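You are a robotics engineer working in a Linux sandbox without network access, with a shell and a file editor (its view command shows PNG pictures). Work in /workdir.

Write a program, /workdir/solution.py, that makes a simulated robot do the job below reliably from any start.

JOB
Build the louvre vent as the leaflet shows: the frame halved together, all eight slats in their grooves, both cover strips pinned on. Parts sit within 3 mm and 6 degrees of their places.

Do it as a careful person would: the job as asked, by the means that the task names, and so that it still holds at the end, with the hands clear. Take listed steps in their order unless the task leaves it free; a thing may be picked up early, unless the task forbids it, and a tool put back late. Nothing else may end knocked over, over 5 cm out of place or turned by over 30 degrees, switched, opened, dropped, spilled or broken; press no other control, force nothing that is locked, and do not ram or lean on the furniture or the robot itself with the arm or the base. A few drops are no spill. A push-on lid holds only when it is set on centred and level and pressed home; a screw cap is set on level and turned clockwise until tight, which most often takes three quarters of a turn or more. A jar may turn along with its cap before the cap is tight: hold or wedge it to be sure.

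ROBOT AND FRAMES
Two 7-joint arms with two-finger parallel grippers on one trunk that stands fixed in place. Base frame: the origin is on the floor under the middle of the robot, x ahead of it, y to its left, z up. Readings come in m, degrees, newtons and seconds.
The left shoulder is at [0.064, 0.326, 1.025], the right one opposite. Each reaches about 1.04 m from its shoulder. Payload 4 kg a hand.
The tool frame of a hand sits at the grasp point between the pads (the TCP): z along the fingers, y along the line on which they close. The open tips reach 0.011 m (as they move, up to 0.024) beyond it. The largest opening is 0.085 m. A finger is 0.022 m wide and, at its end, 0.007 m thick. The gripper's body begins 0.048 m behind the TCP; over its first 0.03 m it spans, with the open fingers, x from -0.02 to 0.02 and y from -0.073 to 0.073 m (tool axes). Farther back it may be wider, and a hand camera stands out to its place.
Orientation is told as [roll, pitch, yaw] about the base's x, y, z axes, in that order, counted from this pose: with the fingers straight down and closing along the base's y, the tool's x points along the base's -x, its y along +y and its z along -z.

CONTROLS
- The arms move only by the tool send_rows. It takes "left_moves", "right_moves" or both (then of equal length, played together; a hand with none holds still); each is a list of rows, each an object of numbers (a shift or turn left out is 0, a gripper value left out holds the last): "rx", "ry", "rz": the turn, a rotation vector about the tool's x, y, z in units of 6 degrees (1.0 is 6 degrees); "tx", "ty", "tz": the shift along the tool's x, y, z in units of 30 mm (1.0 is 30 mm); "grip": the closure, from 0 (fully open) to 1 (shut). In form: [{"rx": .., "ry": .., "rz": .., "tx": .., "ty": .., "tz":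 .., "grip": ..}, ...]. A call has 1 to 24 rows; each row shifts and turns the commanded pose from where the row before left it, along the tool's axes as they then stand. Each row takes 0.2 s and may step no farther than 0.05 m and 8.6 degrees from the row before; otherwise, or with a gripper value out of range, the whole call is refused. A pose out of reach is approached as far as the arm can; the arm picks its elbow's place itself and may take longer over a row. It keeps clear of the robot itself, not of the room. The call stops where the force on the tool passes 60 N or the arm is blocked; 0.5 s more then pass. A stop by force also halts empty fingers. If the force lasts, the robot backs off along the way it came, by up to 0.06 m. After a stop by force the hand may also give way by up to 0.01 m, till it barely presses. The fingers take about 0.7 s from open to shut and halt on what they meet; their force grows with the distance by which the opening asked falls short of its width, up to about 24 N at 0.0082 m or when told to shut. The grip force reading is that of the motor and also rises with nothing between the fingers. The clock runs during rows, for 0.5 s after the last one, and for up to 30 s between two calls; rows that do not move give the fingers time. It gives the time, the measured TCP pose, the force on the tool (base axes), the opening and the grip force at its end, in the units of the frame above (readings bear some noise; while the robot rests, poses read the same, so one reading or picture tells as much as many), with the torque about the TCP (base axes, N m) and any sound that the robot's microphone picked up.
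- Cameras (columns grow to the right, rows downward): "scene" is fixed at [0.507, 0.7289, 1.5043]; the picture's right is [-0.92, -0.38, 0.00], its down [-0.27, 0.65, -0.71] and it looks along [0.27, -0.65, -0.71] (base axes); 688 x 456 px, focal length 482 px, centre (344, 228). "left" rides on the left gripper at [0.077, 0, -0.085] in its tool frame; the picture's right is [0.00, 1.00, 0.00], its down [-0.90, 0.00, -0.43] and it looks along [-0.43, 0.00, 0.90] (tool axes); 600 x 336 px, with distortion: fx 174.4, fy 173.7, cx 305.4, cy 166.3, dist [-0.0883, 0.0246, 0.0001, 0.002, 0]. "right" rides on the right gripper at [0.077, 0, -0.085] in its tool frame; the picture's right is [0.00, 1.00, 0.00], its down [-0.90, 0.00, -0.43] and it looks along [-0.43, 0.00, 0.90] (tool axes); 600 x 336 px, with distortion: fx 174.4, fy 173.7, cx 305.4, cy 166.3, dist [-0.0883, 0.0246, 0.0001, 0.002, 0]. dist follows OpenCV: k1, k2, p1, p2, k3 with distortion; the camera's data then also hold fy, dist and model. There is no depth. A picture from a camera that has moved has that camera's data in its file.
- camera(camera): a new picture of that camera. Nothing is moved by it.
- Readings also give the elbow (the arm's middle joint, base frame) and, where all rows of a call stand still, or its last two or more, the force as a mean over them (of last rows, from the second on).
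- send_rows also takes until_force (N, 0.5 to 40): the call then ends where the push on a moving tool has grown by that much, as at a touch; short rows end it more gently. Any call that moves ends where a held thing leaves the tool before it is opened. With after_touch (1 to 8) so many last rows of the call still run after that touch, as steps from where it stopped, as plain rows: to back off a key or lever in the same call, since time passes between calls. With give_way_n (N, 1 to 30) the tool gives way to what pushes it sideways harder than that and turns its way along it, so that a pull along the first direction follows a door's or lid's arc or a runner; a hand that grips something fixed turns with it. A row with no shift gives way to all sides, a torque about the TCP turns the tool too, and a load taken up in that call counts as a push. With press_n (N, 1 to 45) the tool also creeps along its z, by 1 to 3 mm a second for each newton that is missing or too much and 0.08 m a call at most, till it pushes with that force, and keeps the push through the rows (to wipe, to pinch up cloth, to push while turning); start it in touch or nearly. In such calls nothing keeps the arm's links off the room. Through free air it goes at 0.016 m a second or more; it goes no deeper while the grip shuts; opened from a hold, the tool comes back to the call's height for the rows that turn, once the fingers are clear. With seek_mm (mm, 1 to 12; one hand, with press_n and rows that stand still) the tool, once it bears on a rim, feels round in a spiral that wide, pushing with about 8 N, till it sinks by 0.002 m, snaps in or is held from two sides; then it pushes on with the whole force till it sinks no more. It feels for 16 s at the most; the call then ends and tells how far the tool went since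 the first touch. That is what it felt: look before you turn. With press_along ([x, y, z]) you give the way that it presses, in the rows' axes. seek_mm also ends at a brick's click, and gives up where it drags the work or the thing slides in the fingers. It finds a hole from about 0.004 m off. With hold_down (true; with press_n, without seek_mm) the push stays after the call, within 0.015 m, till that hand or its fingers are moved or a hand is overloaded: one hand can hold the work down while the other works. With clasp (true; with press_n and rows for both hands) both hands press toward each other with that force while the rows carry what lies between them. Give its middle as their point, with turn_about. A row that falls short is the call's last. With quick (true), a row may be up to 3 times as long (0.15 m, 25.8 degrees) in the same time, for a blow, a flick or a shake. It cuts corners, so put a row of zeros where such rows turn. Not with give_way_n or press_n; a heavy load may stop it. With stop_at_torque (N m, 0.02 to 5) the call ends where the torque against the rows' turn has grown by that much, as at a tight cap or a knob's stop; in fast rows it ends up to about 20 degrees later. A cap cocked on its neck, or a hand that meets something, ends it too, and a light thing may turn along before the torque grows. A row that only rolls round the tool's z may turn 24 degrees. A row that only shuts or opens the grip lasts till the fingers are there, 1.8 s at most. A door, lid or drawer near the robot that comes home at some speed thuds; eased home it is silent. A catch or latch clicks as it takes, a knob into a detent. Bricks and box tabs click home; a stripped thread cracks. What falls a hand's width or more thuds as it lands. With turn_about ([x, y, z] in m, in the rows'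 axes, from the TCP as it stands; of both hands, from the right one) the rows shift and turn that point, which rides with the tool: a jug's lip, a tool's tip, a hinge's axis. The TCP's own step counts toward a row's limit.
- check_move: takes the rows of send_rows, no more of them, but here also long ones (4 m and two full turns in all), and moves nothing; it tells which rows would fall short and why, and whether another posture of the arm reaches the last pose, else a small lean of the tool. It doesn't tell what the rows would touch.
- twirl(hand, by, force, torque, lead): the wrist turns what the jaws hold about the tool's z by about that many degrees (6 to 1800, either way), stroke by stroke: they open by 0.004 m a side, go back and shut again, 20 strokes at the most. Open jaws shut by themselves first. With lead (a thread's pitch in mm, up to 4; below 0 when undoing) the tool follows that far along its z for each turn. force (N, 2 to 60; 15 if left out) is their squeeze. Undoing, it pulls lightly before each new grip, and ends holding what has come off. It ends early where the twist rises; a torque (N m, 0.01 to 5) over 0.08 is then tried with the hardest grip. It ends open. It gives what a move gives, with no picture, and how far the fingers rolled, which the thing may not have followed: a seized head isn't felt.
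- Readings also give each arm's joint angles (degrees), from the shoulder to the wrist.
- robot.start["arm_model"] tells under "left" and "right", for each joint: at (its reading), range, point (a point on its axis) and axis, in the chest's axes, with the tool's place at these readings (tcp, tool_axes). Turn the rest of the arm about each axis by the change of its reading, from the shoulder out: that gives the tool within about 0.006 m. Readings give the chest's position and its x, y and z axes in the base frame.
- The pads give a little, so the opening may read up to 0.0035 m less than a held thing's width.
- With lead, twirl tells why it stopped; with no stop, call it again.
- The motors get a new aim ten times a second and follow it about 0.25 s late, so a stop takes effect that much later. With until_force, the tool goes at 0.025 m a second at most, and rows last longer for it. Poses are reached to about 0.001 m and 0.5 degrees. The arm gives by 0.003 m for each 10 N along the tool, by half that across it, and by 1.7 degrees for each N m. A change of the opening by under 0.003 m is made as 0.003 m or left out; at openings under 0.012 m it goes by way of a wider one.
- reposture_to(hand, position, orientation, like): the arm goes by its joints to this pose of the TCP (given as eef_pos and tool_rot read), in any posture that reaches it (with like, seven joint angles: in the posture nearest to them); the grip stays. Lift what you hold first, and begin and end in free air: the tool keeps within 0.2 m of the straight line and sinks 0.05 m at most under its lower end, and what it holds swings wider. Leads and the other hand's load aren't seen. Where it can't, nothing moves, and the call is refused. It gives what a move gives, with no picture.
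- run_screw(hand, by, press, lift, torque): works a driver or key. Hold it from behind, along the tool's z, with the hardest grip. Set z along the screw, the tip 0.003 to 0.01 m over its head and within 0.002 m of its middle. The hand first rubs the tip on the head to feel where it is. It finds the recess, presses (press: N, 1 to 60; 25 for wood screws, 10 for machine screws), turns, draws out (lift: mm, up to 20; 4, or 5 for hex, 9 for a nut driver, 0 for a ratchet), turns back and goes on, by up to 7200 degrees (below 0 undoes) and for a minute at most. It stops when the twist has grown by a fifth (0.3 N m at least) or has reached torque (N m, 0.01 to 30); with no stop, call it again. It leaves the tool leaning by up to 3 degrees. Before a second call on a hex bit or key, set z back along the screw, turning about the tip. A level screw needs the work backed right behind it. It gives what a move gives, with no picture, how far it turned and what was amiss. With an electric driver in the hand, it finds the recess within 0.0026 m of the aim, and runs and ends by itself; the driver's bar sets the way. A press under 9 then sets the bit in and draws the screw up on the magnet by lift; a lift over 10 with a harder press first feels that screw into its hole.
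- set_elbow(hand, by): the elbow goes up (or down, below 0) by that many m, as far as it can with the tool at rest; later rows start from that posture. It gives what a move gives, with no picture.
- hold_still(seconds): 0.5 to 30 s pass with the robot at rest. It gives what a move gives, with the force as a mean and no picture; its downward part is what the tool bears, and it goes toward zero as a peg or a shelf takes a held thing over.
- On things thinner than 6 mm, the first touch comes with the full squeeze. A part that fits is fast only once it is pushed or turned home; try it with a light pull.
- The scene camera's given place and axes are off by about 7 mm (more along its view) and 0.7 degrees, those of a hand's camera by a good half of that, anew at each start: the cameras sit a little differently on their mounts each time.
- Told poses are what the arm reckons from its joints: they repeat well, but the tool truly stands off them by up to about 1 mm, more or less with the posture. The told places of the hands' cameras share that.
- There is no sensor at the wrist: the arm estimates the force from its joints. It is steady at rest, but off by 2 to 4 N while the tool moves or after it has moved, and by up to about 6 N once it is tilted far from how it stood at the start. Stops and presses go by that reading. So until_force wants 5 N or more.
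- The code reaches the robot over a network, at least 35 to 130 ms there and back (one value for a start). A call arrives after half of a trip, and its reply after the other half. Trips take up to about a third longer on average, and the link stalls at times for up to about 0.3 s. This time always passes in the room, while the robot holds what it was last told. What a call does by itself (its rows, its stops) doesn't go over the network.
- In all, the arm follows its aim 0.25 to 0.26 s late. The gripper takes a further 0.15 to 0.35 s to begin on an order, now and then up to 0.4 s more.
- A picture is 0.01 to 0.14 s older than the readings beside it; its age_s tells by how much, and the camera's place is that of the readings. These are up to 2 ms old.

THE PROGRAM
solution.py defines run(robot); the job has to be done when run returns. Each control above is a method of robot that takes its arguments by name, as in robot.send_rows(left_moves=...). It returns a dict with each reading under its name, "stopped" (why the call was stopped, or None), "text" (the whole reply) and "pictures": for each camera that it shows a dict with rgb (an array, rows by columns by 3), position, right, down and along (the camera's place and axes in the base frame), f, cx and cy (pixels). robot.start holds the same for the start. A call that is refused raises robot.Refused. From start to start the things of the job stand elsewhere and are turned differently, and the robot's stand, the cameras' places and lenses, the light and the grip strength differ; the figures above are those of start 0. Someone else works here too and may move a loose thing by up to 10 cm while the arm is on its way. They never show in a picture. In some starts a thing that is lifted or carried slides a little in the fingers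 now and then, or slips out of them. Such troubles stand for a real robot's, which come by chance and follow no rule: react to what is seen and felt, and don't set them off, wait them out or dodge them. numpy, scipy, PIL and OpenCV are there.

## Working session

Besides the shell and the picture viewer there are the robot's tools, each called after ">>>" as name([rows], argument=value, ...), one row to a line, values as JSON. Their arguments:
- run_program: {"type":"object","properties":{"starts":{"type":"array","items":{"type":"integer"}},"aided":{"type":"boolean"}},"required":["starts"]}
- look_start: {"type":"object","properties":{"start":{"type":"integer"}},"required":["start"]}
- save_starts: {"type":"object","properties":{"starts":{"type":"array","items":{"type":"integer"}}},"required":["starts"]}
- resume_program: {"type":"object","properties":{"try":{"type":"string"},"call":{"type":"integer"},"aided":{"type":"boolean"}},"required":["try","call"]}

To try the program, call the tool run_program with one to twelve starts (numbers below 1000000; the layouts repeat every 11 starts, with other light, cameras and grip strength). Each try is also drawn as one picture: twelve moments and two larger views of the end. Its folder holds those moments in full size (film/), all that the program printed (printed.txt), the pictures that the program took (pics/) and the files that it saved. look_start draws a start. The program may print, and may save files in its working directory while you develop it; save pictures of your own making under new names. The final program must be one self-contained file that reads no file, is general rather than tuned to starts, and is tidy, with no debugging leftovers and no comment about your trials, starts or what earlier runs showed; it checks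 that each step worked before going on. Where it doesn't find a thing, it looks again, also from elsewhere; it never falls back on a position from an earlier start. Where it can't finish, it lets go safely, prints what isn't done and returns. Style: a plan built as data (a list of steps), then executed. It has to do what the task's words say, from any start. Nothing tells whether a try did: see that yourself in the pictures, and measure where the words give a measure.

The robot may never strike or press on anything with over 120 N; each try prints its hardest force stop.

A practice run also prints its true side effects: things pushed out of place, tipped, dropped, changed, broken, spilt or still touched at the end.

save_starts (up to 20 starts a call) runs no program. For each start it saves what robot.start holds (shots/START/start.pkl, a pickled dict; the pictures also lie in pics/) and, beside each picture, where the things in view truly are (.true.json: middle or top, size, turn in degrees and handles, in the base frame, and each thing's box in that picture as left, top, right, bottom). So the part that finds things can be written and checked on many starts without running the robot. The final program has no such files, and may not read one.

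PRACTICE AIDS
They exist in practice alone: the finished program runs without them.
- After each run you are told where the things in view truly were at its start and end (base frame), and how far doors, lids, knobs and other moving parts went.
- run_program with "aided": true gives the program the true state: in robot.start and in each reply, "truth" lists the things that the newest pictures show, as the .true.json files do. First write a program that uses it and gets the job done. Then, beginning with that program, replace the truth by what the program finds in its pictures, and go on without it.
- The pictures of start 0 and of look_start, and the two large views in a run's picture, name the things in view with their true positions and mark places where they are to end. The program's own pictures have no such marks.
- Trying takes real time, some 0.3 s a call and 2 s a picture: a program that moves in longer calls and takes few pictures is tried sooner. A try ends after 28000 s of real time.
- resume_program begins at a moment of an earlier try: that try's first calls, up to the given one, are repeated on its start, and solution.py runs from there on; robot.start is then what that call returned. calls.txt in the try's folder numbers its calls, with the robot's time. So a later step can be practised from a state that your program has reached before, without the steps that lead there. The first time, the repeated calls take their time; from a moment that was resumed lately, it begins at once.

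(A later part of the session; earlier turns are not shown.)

```bash
cd /workdir; ls; ls runs; ls runs/005_start0 runs/005_start0/pics; cat runs/005_start0/printed.txt | head -40; cat dev/simple.py; cat dev/logbot.py; cat dev/kin.py
```

```text
dev
mont.py
pics
runs
shots
solution.py
start0
v
002_start0
003_start0
004_start0
005_start0
runs/005_start0:
calls.txt
film
film.png
log.pkl
pics
printed.txt
solution.py

runs/005_start0/pics:
000_left.json
000_left.png
000_right.json
000_right.png
000_scene.json
000_scene.png
006_left.json
006_left.png
009_left.json
009_left.png
016_left.json
016_left.png
022_scene.json
022_scene.png
025_scene.json
025_scene.png
 [0.6027, 0.3975, 0.8404] [0.0, -20.0, -0.1] [ 0.3   1.    1.12 -0.   -0.   -0.1 ] [-37.7, 43.8, -45.2, 104.0, 56.7, 32.7, 140.6] None 13.3 []
 [0.6029, 0.397, 0.7924] [-0.1, -20.0, 0.4] [ 0.5   0.5   0.12 -0.09 -0.    0.37] [-33.0, 47.0, -37.4, 105.9, 63.8, 25.8, 132.8] None 15.2 []
0.0156 23.8
 [0.6032, 0.3957, 0.8027] [-0.1, -19.9, -0.1] [ 0.8  -0.8  -0.58 -0.09  0.1  -0.13] [-34.2, 46.4, -39.5, 105.4, 62.0, 27.5, 135.2] None 18.1 []
[1.0, -0.7, -0.1]
 [0.603, 0.3959, 0.8991] [0.0, -20.2, -0.1] [ 0.6  -0.6  -0.18 -0.   -0.2  -0.1 ] [-41.7, 39.8, -52.4, 100.4, 49.1, 40.6, 147.4] None 20.0 []
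 [0.5507, 0.4005, 1.0998] [-0.1, -20.1, -0.1] [ 0.7   0.5  -0.2  -0.09 -0.1  -0.13] [-58.5, 24.8, -72.1, 86.2, 28.5, 66.6, 165.3] None 22.7 []
 [0.6353, 0.5754, 1.3135] [-90.2, -45.1, 112.5] [0. 0. 0. 0. 0. 0.] [-24.2, 4.2, -0.2, 110.5, 3.9, -24.9, 131.6] None 29.4 []
 [0.6351, 0.5754, 1.3127] [90.0, -45.0, -67.7] [0. 0. 0. 0. 0. 0.] [-139.3, -22.6, -90.3, 109.0, 42.3, -38.1, 164.3] None 41.1 []
import numpy as np
from scipy.spatial.transform import Rotation as Rot
from logbot import LogBot
np.set_printoptions(precision=2,suppress=True,linewidth=200)
R0 = np.diag([-1.0, 1.0, -1.0])
def rot(rpy): return Rot.from_euler('xyz', rpy, degrees=True).as_matrix() @ R0
def zxy(a): return Rot.from_euler('ZXY',a,degrees=True).as_matrix()@R0
class S:
    def __init__(s,robot):
        s.robot=LogBot(robot); s.r=robot.start; s.cmd={h:s.pose(h) for h in('left','right')}
    def pose(s,h): return np.array(s.r[h+'_eef_pos']), rot(s.r[h+'_tool_rot'])
    def err(s,h):
        p,R=s.pose(h);c,C=s.cmd[h];return np.r_[(p-c)*1000,np.degrees(Rot.from_matrix(R@C.T).as_rotvec())]
    def show(s,h,tag=''):
        r=s.r;print(tag,r[h+'_eef_pos'],r[h+'_tool_rot'],s.err(h),r[h+'_joint angles'],r['stopped'],r['time_s'],[l for l in r['text'].split('\n') if 'reach' in l])
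    def go(s,h,p,Rb,grip=None,n=None,**kw):
        p0,Ra=s.cmd[h];p=np.array(p,float);rv=Rot.from_matrix(Ra.T@Rb).as_rotvec()
        n=n or int(max(np.linalg.norm(p-p0)/0.04,np.degrees(np.linalg.norm(rv))/8))+1;rows=[]
        for i in range(n):
            R=Ra@Rot.from_rotvec(rv*i/n).as_matrix();t=R.T@(p-p0)/n/0.03;w=np.degrees(rv)/n/6
            row=dict(tx=t[0],ty=t[1],tz=t[2],rx=w[0],ry=w[1],rz=w[2])
            if grip is not None:row['grip']=grip
            rows.append({k:float(v) for k,v in row.items()})
        for i in range(0,n,24):s.r=s.robot.send_rows(**{h+'_moves':rows[i:i+24]},**kw)
        s.cmd[h]=(p,Rb)
"""Development wrapper: records every call and reply."""
import pickle, time
class LogBot:
    def __init__(self, robot):
        self._r = robot; self.start = robot.start; self.Refused = robot.Refused
        self.f = open('log.pkl', 'wb'); pickle.dump(('start', {}, dict(robot.start)), self.f); self.n = 0
    def note(self, tag, data):
        pickle.dump(('note', tag, data), self.f); self.f.flush()
    def __getattr__(self, name):
        fn = getattr(self._r, name)
        def call(**kw):
            r = fn(**kw); self.n += 1
            pickle.dump((name, kw, dict(r)), self.f); self.f.flush()
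            return r
        return call
def load(path):
    out = []
    with open(path, 'rb') as f:
        while True:
            try: out.append(pickle.load(f))
            except EOFError: return out
import numpy as np
from scipy.spatial.transform import Rotation as Rot
R0 = np.diag([-1.0, 1.0, -1.0])
def rot(rpy): return Rot.from_euler('xyz', rpy, degrees=True).as_matrix() @ R0
def fk(start,h,q,joints=False):
    m=start['arm_model'][h];T=np.eye(4);pts=[];axs=[]
    for a,p,d in zip(m['axis'],m['point'],np.radians(np.array(q)-m['at'])):
        a=np.array(a)/np.linalg.norm(a);pts.append(T[:3,:3]@p+T[:3,3]+start['chest position']);axs.append(T[:3,:3]@a)
        R=Rot.from_rotvec(a*d).as_matrix();S=np.eye(4);S[:3,:3]=R;S[:3,3]=p-R@p;T=T@S
    p=T[:3,:3]@m['tcp']+T[:3,3]+start['chest position'];R=T[:3,:3]@np.array(m['tool_axes']).T
    return (p,R,np.array(pts),np.array(axs)) if joints else (p,R)
def ik(start,h,p,R,q0):
    q=np.array(q0,float)
    for _ in range(200):
        a,b,P,A=fk(start,h,q,True);e=np.r_[p-a,0.3*Rot.from_matrix(R@b.T).as_rotvec()]
        J=np.r_[np.cross(A,a-P).T,0.3*A.T];d=J.T@np.linalg.solve(J@J.T+1e-4*np.eye(6),e)
        q+=np.degrees(d)*min(1,0.2/max(abs(d).max(),1e-9))
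    return q,np.linalg.norm(e)
```

```bash
cd /workdir; cat dev/m2.py; cat dev/meas.py; cat mont.py; cat solution.py
```

```text
from meas import *
V=views('/workdir/runs/002_start0')+views('/workdir/runs/003_start0')
mode=sys.argv[1]
D=dict(L=328,W=20,H=44,nc=140,nw=20.6,nd=22,pitch=29,g0=-13.5,gw=8.7,gd=7,sl=35,gl=42,eL=208,eW=20,ec=80,enw=20.6,end=22,eh=8.6,sL=328,sW=26,sh=8.6,lL=152,lW=8,lH=50)
fixed={'L','H'}
DK=[k for k in D if k not in fixed]
def seg(a,b,n,m=1.5):
    a=np.array(a,float);b=np.array(b,float);L=np.linalg.norm(b-a);t=np.linspace(m/L,1-m/L,n) if n>1 else np.array([.5])
    return np.c_[a+t[:,None]*(b-a),np.tile((b-a)/L,(n,1))]
def circ(c,r,n=10):
    a=np.arange(n)*2*np.pi/n
    return np.c_[c[0]+r*np.cos(a),c[1]+r*np.sin(a),c[2]+0*a,-np.sin(a),np.cos(a),0*a]
def side(d,s):
    w=d['W']/2;H=d['H'];L=d['L']/2;a=d['nc']-d['nw']/2;b=d['nc']+d['nw']/2;E=[];z=H-d['nd']
    sl=np.radians(d['sl']);ho=d['gw']/2/np.cos(sl);gy=d['g0']+d['pitch']*(np.arange(8)-3.5)
    for k in(1,-1):
        for y in(a,b,L):E.append(seg((-w,k*y,H),(w,k*y,H),6,3))
        for x in(-w,w):E.append(seg((x,k*b,H),(x,k*L,H),3,3))
        for x in(-w,w):
            E.append(seg((x,k*a,z),(x,k*b,z),3,4))
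    E.append(seg((-s*w,-a,H),(-s*w,a,H),50,3))
    ys=[-a]+[y+k*ho for y in gy for k in(-1,1)]+[a]
    for i in range(9):E.append(seg((s*w,ys[2*i],H),(s*w,ys[2*i+1],H),3,3))
    for y in gy:
        E.append(seg((s*(w-d['gd']),y-ho,H),(s*(w-d['gd']),y+ho,H),2,3.5))
        for k in(-1,1):E.append(seg((s*(w-d['gd']),y+k*ho,H),(s*w,y+k*ho,H),2,2.8))
    u=np.array([0,np.sin(sl),-np.cos(sl)])
    for y in gy:
        for k in(1,):
            p=np.array([s*w,y+k*ho,H]);E.append(seg(p+8*u,p+34*u,5))
    return np.vstack(E)
def endp(d):
    L=d['eL']/2;w=d['eW']/2;H=d['H'];E=[]
    for k in(1,-1):
        E+=[seg((-L,k*w,H),(L,k*w,H),40,3),seg((k*L,-w,H),(k*L,w,H),6,3),circ((k*d['ec'],0,H),d['eh']/2)]
        for y in(-w,w):
            for j in(-1,1):E.append(seg((k*d['ec']+j*d['enw']/2,y,0),(k*d['ec']+j*d['enw']/2,y,d['end']),5,4))
            E.append(seg((k*d['ec']-d['enw']/2,y,d['end']),(k*d['ec']+d['enw']/2,y,d['end']),4,4))
    return np.vstack(E)
def strip(d):
    L=d['sL']/2;w=d['sW']/2;H=12;E=[]
    for k in(1,-1):E+=[seg((k*w,-L,H),(k*w,L,H),50,3),seg((-w,k*L,H),(w,k*L,H),6,3),circ((0,k*d['nc'],H),d['sh']/2)]
    return np.vstack(E)
def slat(d):
    L=d['lL']/2;w=d['lW']/2;H=d['lH'];E=[]
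    for k in(1,-1):E+=[seg((-L,k*w,H),(L,k*w,H),20,3),seg((k*L,-w,H),(k*L,w,H),2,3)]
    return np.vstack(E)
tr=json.load(open('/workdir/shots/0/pics/000_scene.true.json'))['things']
parts=[]
for t in tr:
    c=np.array(t['centre'])*1000;n=t['name']
    if 'side' in n:s=-1 if 'far' in n else 1;parts.append(dict(f=lambda d,s=s:side(d,s),p=[c[0],c[1],t['yaw']+90],box=[((-10,-129,0),(10,129,44)),((-10,-164,0),(10,164,22)),((-10,151,0),(10,164,44)),((-10,-164,0),(10,-151,44))],n=n))
    elif 'end' in n:parts.append(dict(f=endp,p=[c[0],c[1],t['yaw']+90],box=[((-104,-10,22),(104,10,44)),((-69.5,-10,0),(69.5,10,44)),((90.5,-10,0),(104,10,44)),((-104,-10,0),(-90.5,10,44))],n=n))
    elif 'strip' in n:parts.append(dict(f=strip,p=[c[0],c[1],t['yaw']+90],box=[((-13,-164,0),(13,164,12))],n=n))
    elif 'slat' in n:parts.append(dict(f=slat,p=[c[0],c[1],t['yaw']+90],box=[((-76,-4,8),(76,4,50))],n=n))
def TP(p):return T_(Rot.from_euler('z',p[2],degrees=True).as_matrix(),(p[0],p[1],740))
for v in V:
    v['T'][:3,3]*=1000
    v['g']=cv2.GaussianBlur(v['im'],(0,0),0.6)
    m=(v['g'].max(2)<45)|((v['g'][...,0]-v['g'][...,2]<4)&(v['g'].max(2)<110));m[215:]=m[215:]&True
    m[:185]=False
    v['mask']=cv2.dilate(cv2.morphologyEx(m.astype(np.uint8),cv2.MORPH_OPEN,np.ones((5,5))),np.ones((11,11)))>0
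nv=len(V);npart=len(parts)
x=np.r_[np.zeros(12),np.zeros(6*nv),np.ravel([p['p'] for p in parts]),[D[k] for k in DK]]
o1=12;o2=12+6*nv;o3=o2+3*npart
def cam(x,i):
    m=x[:6] if V[i]['hand']=='left' else x[6:12];e=x[o1+6*i:o1+6*i+6]
    f=lambda v:X_(np.r_[v[:3],np.radians(v[3:])])
    return V[i]['T']@f(m)@f(e)
def world(x):
    d=dict(D);d.update(zip(DK,x[o3:]));out=[]
    for j,p in enumerate(parts):
        E=p['f'](d);T=TP(x[o2+3*j:o2+3*j+3]);out.append(np.c_[E[:,:3]@T[:3,:3].T+T[:3,3],E[:,3:]@T[:3,:3].T,np.full(len(E),j)])
    return np.vstack(out)
def assoc(x,rng):
    Wp=world(x);obs=[]
    for i,v in enumerate(V):
        C=cam(x,i);Pc=(Wp[:,:3]-C[:3,3])@C[:3,:3];uv=proj(Pc);dist=np.linalg.norm(Pc,axis=1)
        ok=(Pc[:,2]>0.45*dist)&(uv[:,0]>10)&(uv[:,0]<590)&(uv[:,1]>8)&(uv[:,1]<328)&(dist<260)
        for j,p in enumerate(parts):
            T=TP(x[o2+3*j:o2+3*j+3]);a=(Wp[:,:3]-T[:3,3])@T[:3,:3];b=(C[:3,3]-T[:3,3])@T[:3,:3]-a
            for lo,hi in p['box']:
                t1=(np.array(lo)+.5-a)/b;t2=(np.array(hi)-.5-a)/b
                ok&=~(np.maximum(np.minimum(t1,t2).max(1),0)<np.minimum(np.maximum(t1,t2).min(1),1))
        idx=np.nonzero(ok)[0];idx=idx[~v['mask'][uv[idx,1].astype(int),uv[idx,0].astype(int)]]
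        if not len(idx):obs.append((idx,np.zeros((0,2)),np.zeros((0,2))));continue
        t=proj(Pc[idx]+0.1*Wp[idx,3:6]@C[:3,:3])-uv[idx];t/=np.linalg.norm(t,axis=1)[:,None];n=np.c_[-t[:,1],t[:,0]]
        s=np.arange(-rng-1,rng+1.01,.25);pr=0
        for k in(-.7,0,.7):
            q=uv[idx,None]+s[None,:,None]*n[:,None]+k*t[:,None]
            pr=pr+np.stack([map_coordinates(v['g'][...,c],[q[...,1],q[...,0]],order=1) for c in range(3)],-1)/3
        g=np.linalg.norm(pr[:,6:]-pr[:,:-6],axis=2);ss=s[3:-3];k=np.clip(g.argmax(1),2,len(ss)-3);r=np.arange(len(k))
        a,b,c=g[r,k-2],g[r,k],g[r,k+2];off=ss[k]+0.25*(a-c)/np.minimum(a-2*b+c,-1e-6)
        good=(b>18)&(b>=a)&(b>=c)&(abs(off)<rng)
        obs.append((idx[good],(uv[idx]+off[:,None]*n)[good],n[good]))
    return obs
def res(x,obs,sv):
    Wp=world(x);out=[]
    for i,(idx,q,n) in enumerate(obs):
        C=cam(x,i);out.append(((proj((Wp[idx,:3]-C[:3,3])@C[:3,:3])-q)*n).sum(1))
    return np.concatenate(out)
x0=x.copy()
for it,(rng,sv,sd) in enumerate([(8,.01,.01),(6,.05,.01),(4,.5,.01),(3,1,.3),(2.5,1,1),(2,1,3),(2,1,3)]):
    obs=assoc(x,rng);sig=np.r_[[5,5,5,1,1,1]*2,np.tile([.7,.7,.7,.2,.2,.2],nv)*sv,[3,3,2]*npart,[sd]*len(DK)]
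    own=np.concatenate([np.full(len(o[0]),i) for i,o in enumerate(obs)])
    r=res(x,obs,sv);J=np.zeros((len(r),len(x)))
    for k in list(range(o1))+list(range(o2,len(x))):
        y=x.copy();y[k]+=1e-3;J[:,k]=(res(y,obs,sv)-r)/1e-3
    for k in range(6):
        y=x.copy();y[o1+k:o2:6]+=1e-3;J[np.arange(len(r)),o1+6*own+k]=(res(y,obs,sv)-r)/1e-3
    dx=x*0
    for _ in range(10):
        e=r+J@dx;w=1/(1+(e/(rng/6))**2)/.5**2
        dx=-np.linalg.solve(J.T@(J*w[:,None])+np.diag(1/sig**2),J.T@(w*r)+(x-x0)/sig**2)
    x=x+dx;print(it,len(r),np.median(abs(r+J@dx)),x[:12])
print({k:round(float(v),2) for k,v in zip(DK,x[o3:])})
print(x[o2:o3].reshape(-1,3)-x0[o2:o3].reshape(-1,3))
for i,v in enumerate(V):
    if len(obs[i][0])>150:print(v['name'][14:17],v['name'][-13:],len(obs[i][0]),x[o1+6*i:o1+6*i+6])
pickle.dump(dict(cams={v['name']:cam(x,i) for i,v in enumerate(V)},parts=[(p['n'],TP(x[o2+3*j:o2+3*j+3])) for j,p in enumerate(parts)]),open('/workdir/dev/m2.pkl','wb'))
import sys,json,glob,pickle,numpy as np,cv2
from scipy.spatial.transform import Rotation as Rot
from scipy.optimize import least_squares
from scipy.ndimage import map_coordinates
np.set_printoptions(precision=3,suppress=True,linewidth=200)
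def T_(R=np.eye(3),p=(0,0,0)):
    T=np.eye(4);T[:3,:3]=R;T[:3,3]=p;return T
def X_(v): return T_(Rot.from_rotvec(v[3:]).as_matrix(),v[:3])
def proj(P):
    z=np.maximum(P[:,2],1e-4);x=P[:,0]/z;y=P[:,1]/z;r=x*x+y*y
    k=1-0.0883*r+0.0246*r*r;p1,p2=0.0001,0.002
    return np.c_[174.4*(x*k+2*p1*x*y+p2*(r+2*x*x))+305.4,173.7*(y*k+p1*(r+2*y*y)+2*p2*x*y)+166.3]
def views(run):
    out=[]
    for f in sorted(glob.glob(run+'/pics/*.png')):
        if 'scene' in f or '000_' in f: continue
        j=json.load(open(f[:-4]+'.json'));R=np.array([j['right'],j['down'],j['along']]).T
        u,s,vt=np.linalg.svd(R)
        out.append(dict(name=f,hand='left' if 'left' in f else 'right',T=T_(u@vt,j['position']),im=cv2.imread(f)[:,:,::-1].astype(np.float32)))
    return out
def rect(v,Tc,To,z,xr,yr,s):
    xs=np.arange(*xr,s);ys=np.arange(*yr,s);Y,X=np.meshgrid(ys[::-1],xs[::-1])
    P=np.stack([X,Y,X*0+z,X*0+1],-1).reshape(-1,4)@(np.linalg.inv(Tc)@To).T
    uv=proj(P[:,:3]).reshape(*X.shape,2).astype(np.float32)
    return cv2.remap(v['im'],uv[...,0],uv[...,1],cv2.INTER_CUBIC)
import cv2,numpy as np,sys
def mont(files,out,cols=2,scale=1.0,flip=True):
    ims=[]
    for f in files:
        im=cv2.imread(f)
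        if flip and 'scene' not in f: im=im[::-1,::-1].copy()
        im=cv2.resize(im,None,fx=scale,fy=scale,interpolation=cv2.INTER_CUBIC)
        cv2.putText(im,f.split('/')[-1],(5,15),0,0.5,(0,255,255),1)
        ims.append(im)
    h=max(i.shape[0] for i in ims); w=max(i.shape[1] for i in ims)
    ims=[cv2.copyMakeBorder(i,0,h-i.shape[0],0,w-i.shape[1],0) for i in ims]
    while len(ims)%cols: ims.append(ims[0]*0)
    cv2.imwrite(out,np.vstack([np.hstack(ims[i:i+cols]) for i in range(0,len(ims),cols)]))
if __name__=='__main__':
    mont(sys.argv[4:],sys.argv[1],int(sys.argv[2]),float(sys.argv[3]))
import sys
sys.path.insert(0,'/workdir/dev')
from simple import *
def run(robot):
    s=S(robot);h='left'
    s.go('right',[0.45,-0.35,1.0],rot([0,0,0]))
    s.r=s.robot.reposture_to(hand=h,position=[0.48,0.27,1.05],orientation=[0,0,0],like=[-27.5,25.8,-60.2,78.8,22.3,87.8,149.1]);s.cmd[h]=s.pose(h)
    def to(p,R,grip=None):
        s.cmd[h]=s.pose(h);s.go(h,p,R,grip);s.cmd[h]=s.pose(h);s.go(h,p,R,grip);s.show(h)
    R=zxy([0,0,-20]);top=np.array([0.6065,0.3965,0.788])
    to(top+[0,0,.04]-R[:,2]*.012,R,0.6);s.robot.camera(camera=h)
    to(top-[0,0,.007]-R[:,2]*.012,R);s.robot.camera(camera=h)
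    s.r=s.robot.send_rows(left_moves=[{'grip':1.0}]);print(s.r['left_width'],s.r['left_finger_force'])
    to(top+[0,0,.004]-R[:,2]*.012,R);print(s.r['left_contact_force'])
    to(top+[0,0,.1]-R[:,2]*.012,R);s.robot.camera(camera=h)
    to([0.55,0.4,1.1],R)
    c=robot.start['pictures']['scene'];d=c['along'];z=-c['right'];z=z/np.linalg.norm(z);d=d-z*(d@z);d/=np.linalg.norm(d)
    p=c['position']+0.27*d+0.06*z
    for x in (d,np.cross(z,d)):
        R=np.array([x,np.cross(z,x),z]).T
        try:
            s.r=s.robot.reposture_to(hand=h,position=list(map(float,p)),orientation=list(map(float,Rot.from_matrix(R@R0).as_euler('xyz',degrees=True))))
        except robot.Refused as e: print('REFUSED',e);continue
        s.cmd[h]=s.pose(h);s.show(h);s.robot.camera(camera='scene')
```

```bash
cd /workdir; python - <<'E'
import cv2,numpy as np
P='runs/005_start0/pics/'
a=[cv2.imread(P+f) for f in('022_scene.png','025_scene.png')]
cv2.imwrite('v/a.png',np.vstack([cv2.resize(i,None,fx=1.5,fy=1.5,interpolation=cv2.INTER_CUBIC) for i in a]))
E
python mont.py v/b.png 1 1.5 runs/005_start0/pics/006_left.png runs/005_start0/pics/009_left.png runs/005_start0/pics/016_left.png
```

```text
(no output)
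```

View /workdir/v/a.png

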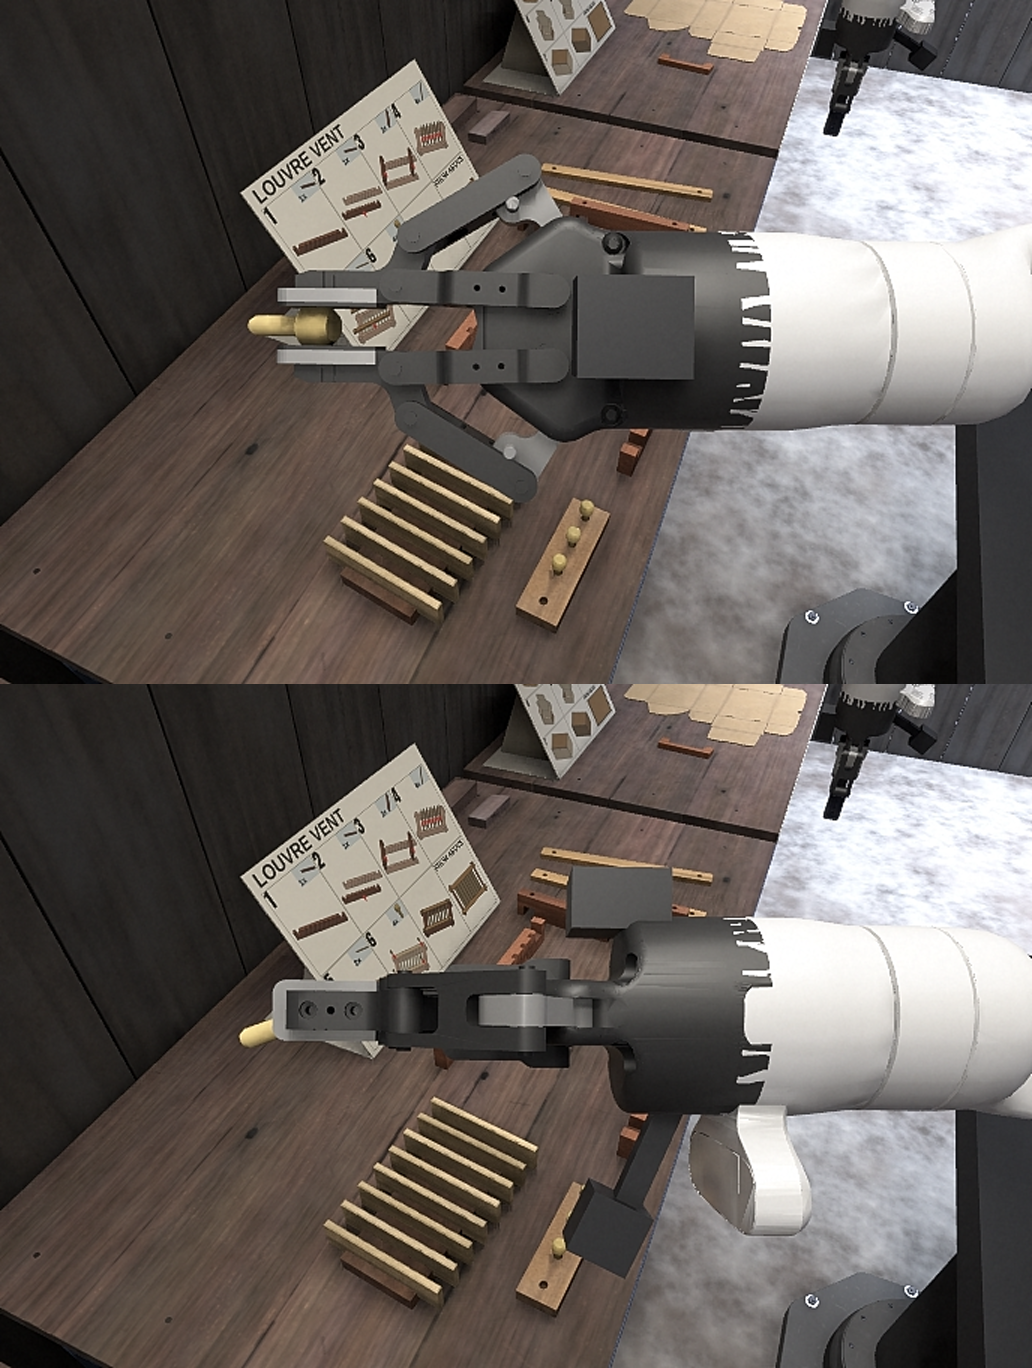

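View /workdir/v/b.png

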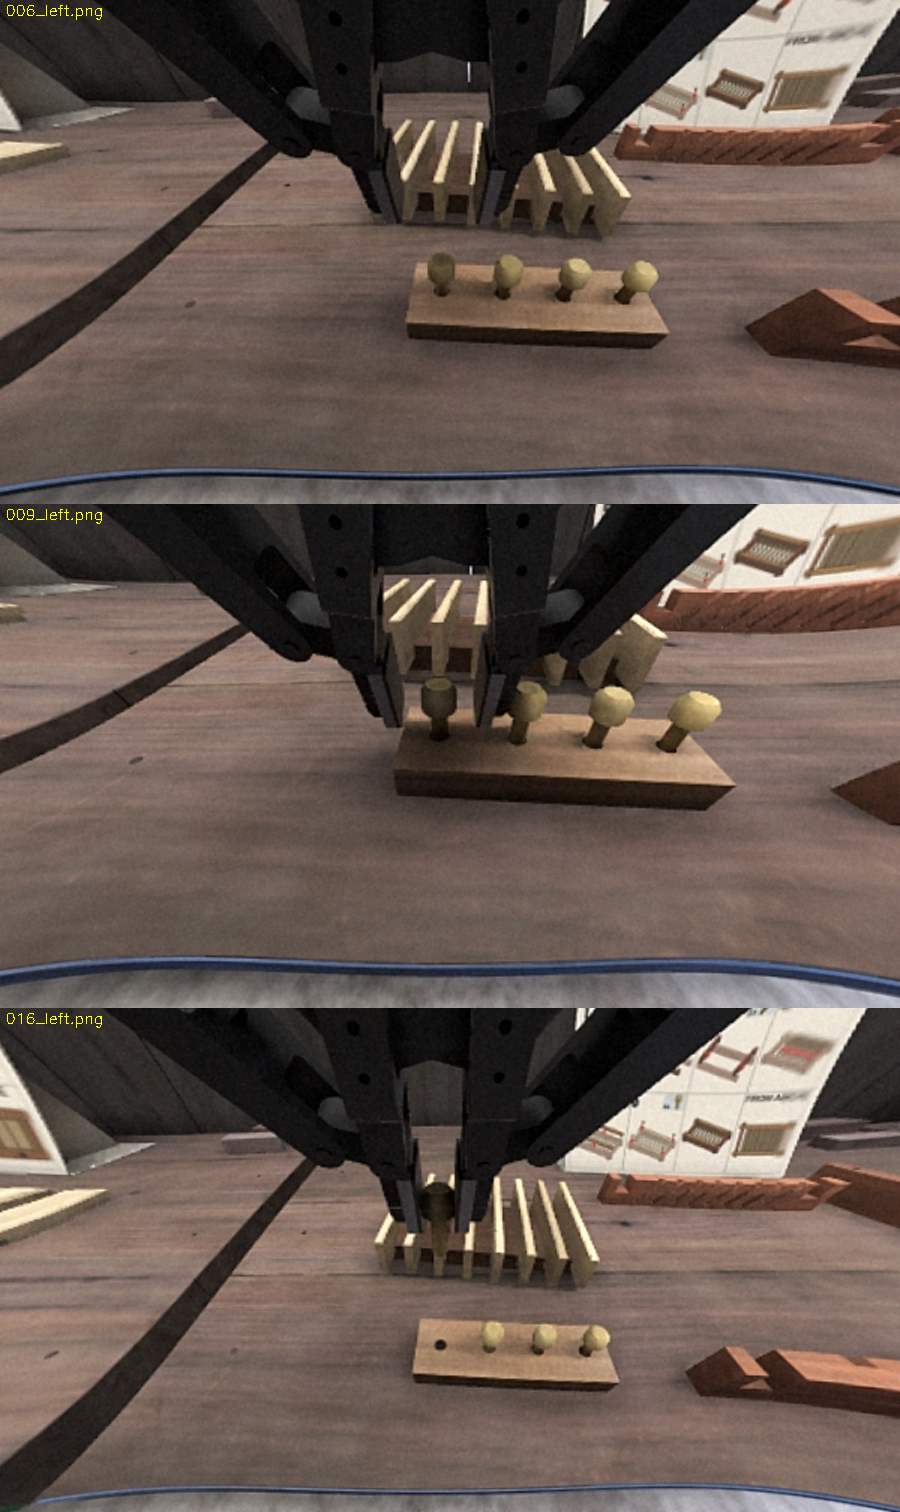

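```bash
cd /workdir; python - <<'E'
import cv2,numpy as np,json
P='runs/005_start0/pics/'
a=[cv2.imread(P+f) for f in('022_scene.png','025_scene.png')]
c=[a[0][165:275,150:290],a[1][165:275,150:290]]
b=cv2.imread(P+'016_left.png')[::-1,::-1][85:195,225:365]
b2=cv2.imread(P+'009_left.png')[::-1,::-1][85:195,265:405]
f=lambda i:cv2.resize(i,None,fx=5,fy=5,interpolation=cv2.INTER_CUBIC)
g=lambda i:(255*(i/255.)**0.6).astype(np.uint8)
cv2.imwrite('v/a.png',np.vstack([np.hstack([f(i) for i in c]),np.hstack([f(g(b)),f(g(b2))])]))
print(open(P+'022_scene.json').read())
E
```

```text
{"position": [0.507, 0.7289, 1.5043], "right": [-0.9242, -0.3819, 0.0], "down": [-0.27, 0.6533, -0.7073], "along": [0.2701, -0.6537, -0.7069], "f": 482.3, "cx": 344.0, "cy": 228.0, "age_s": 0.124}
```

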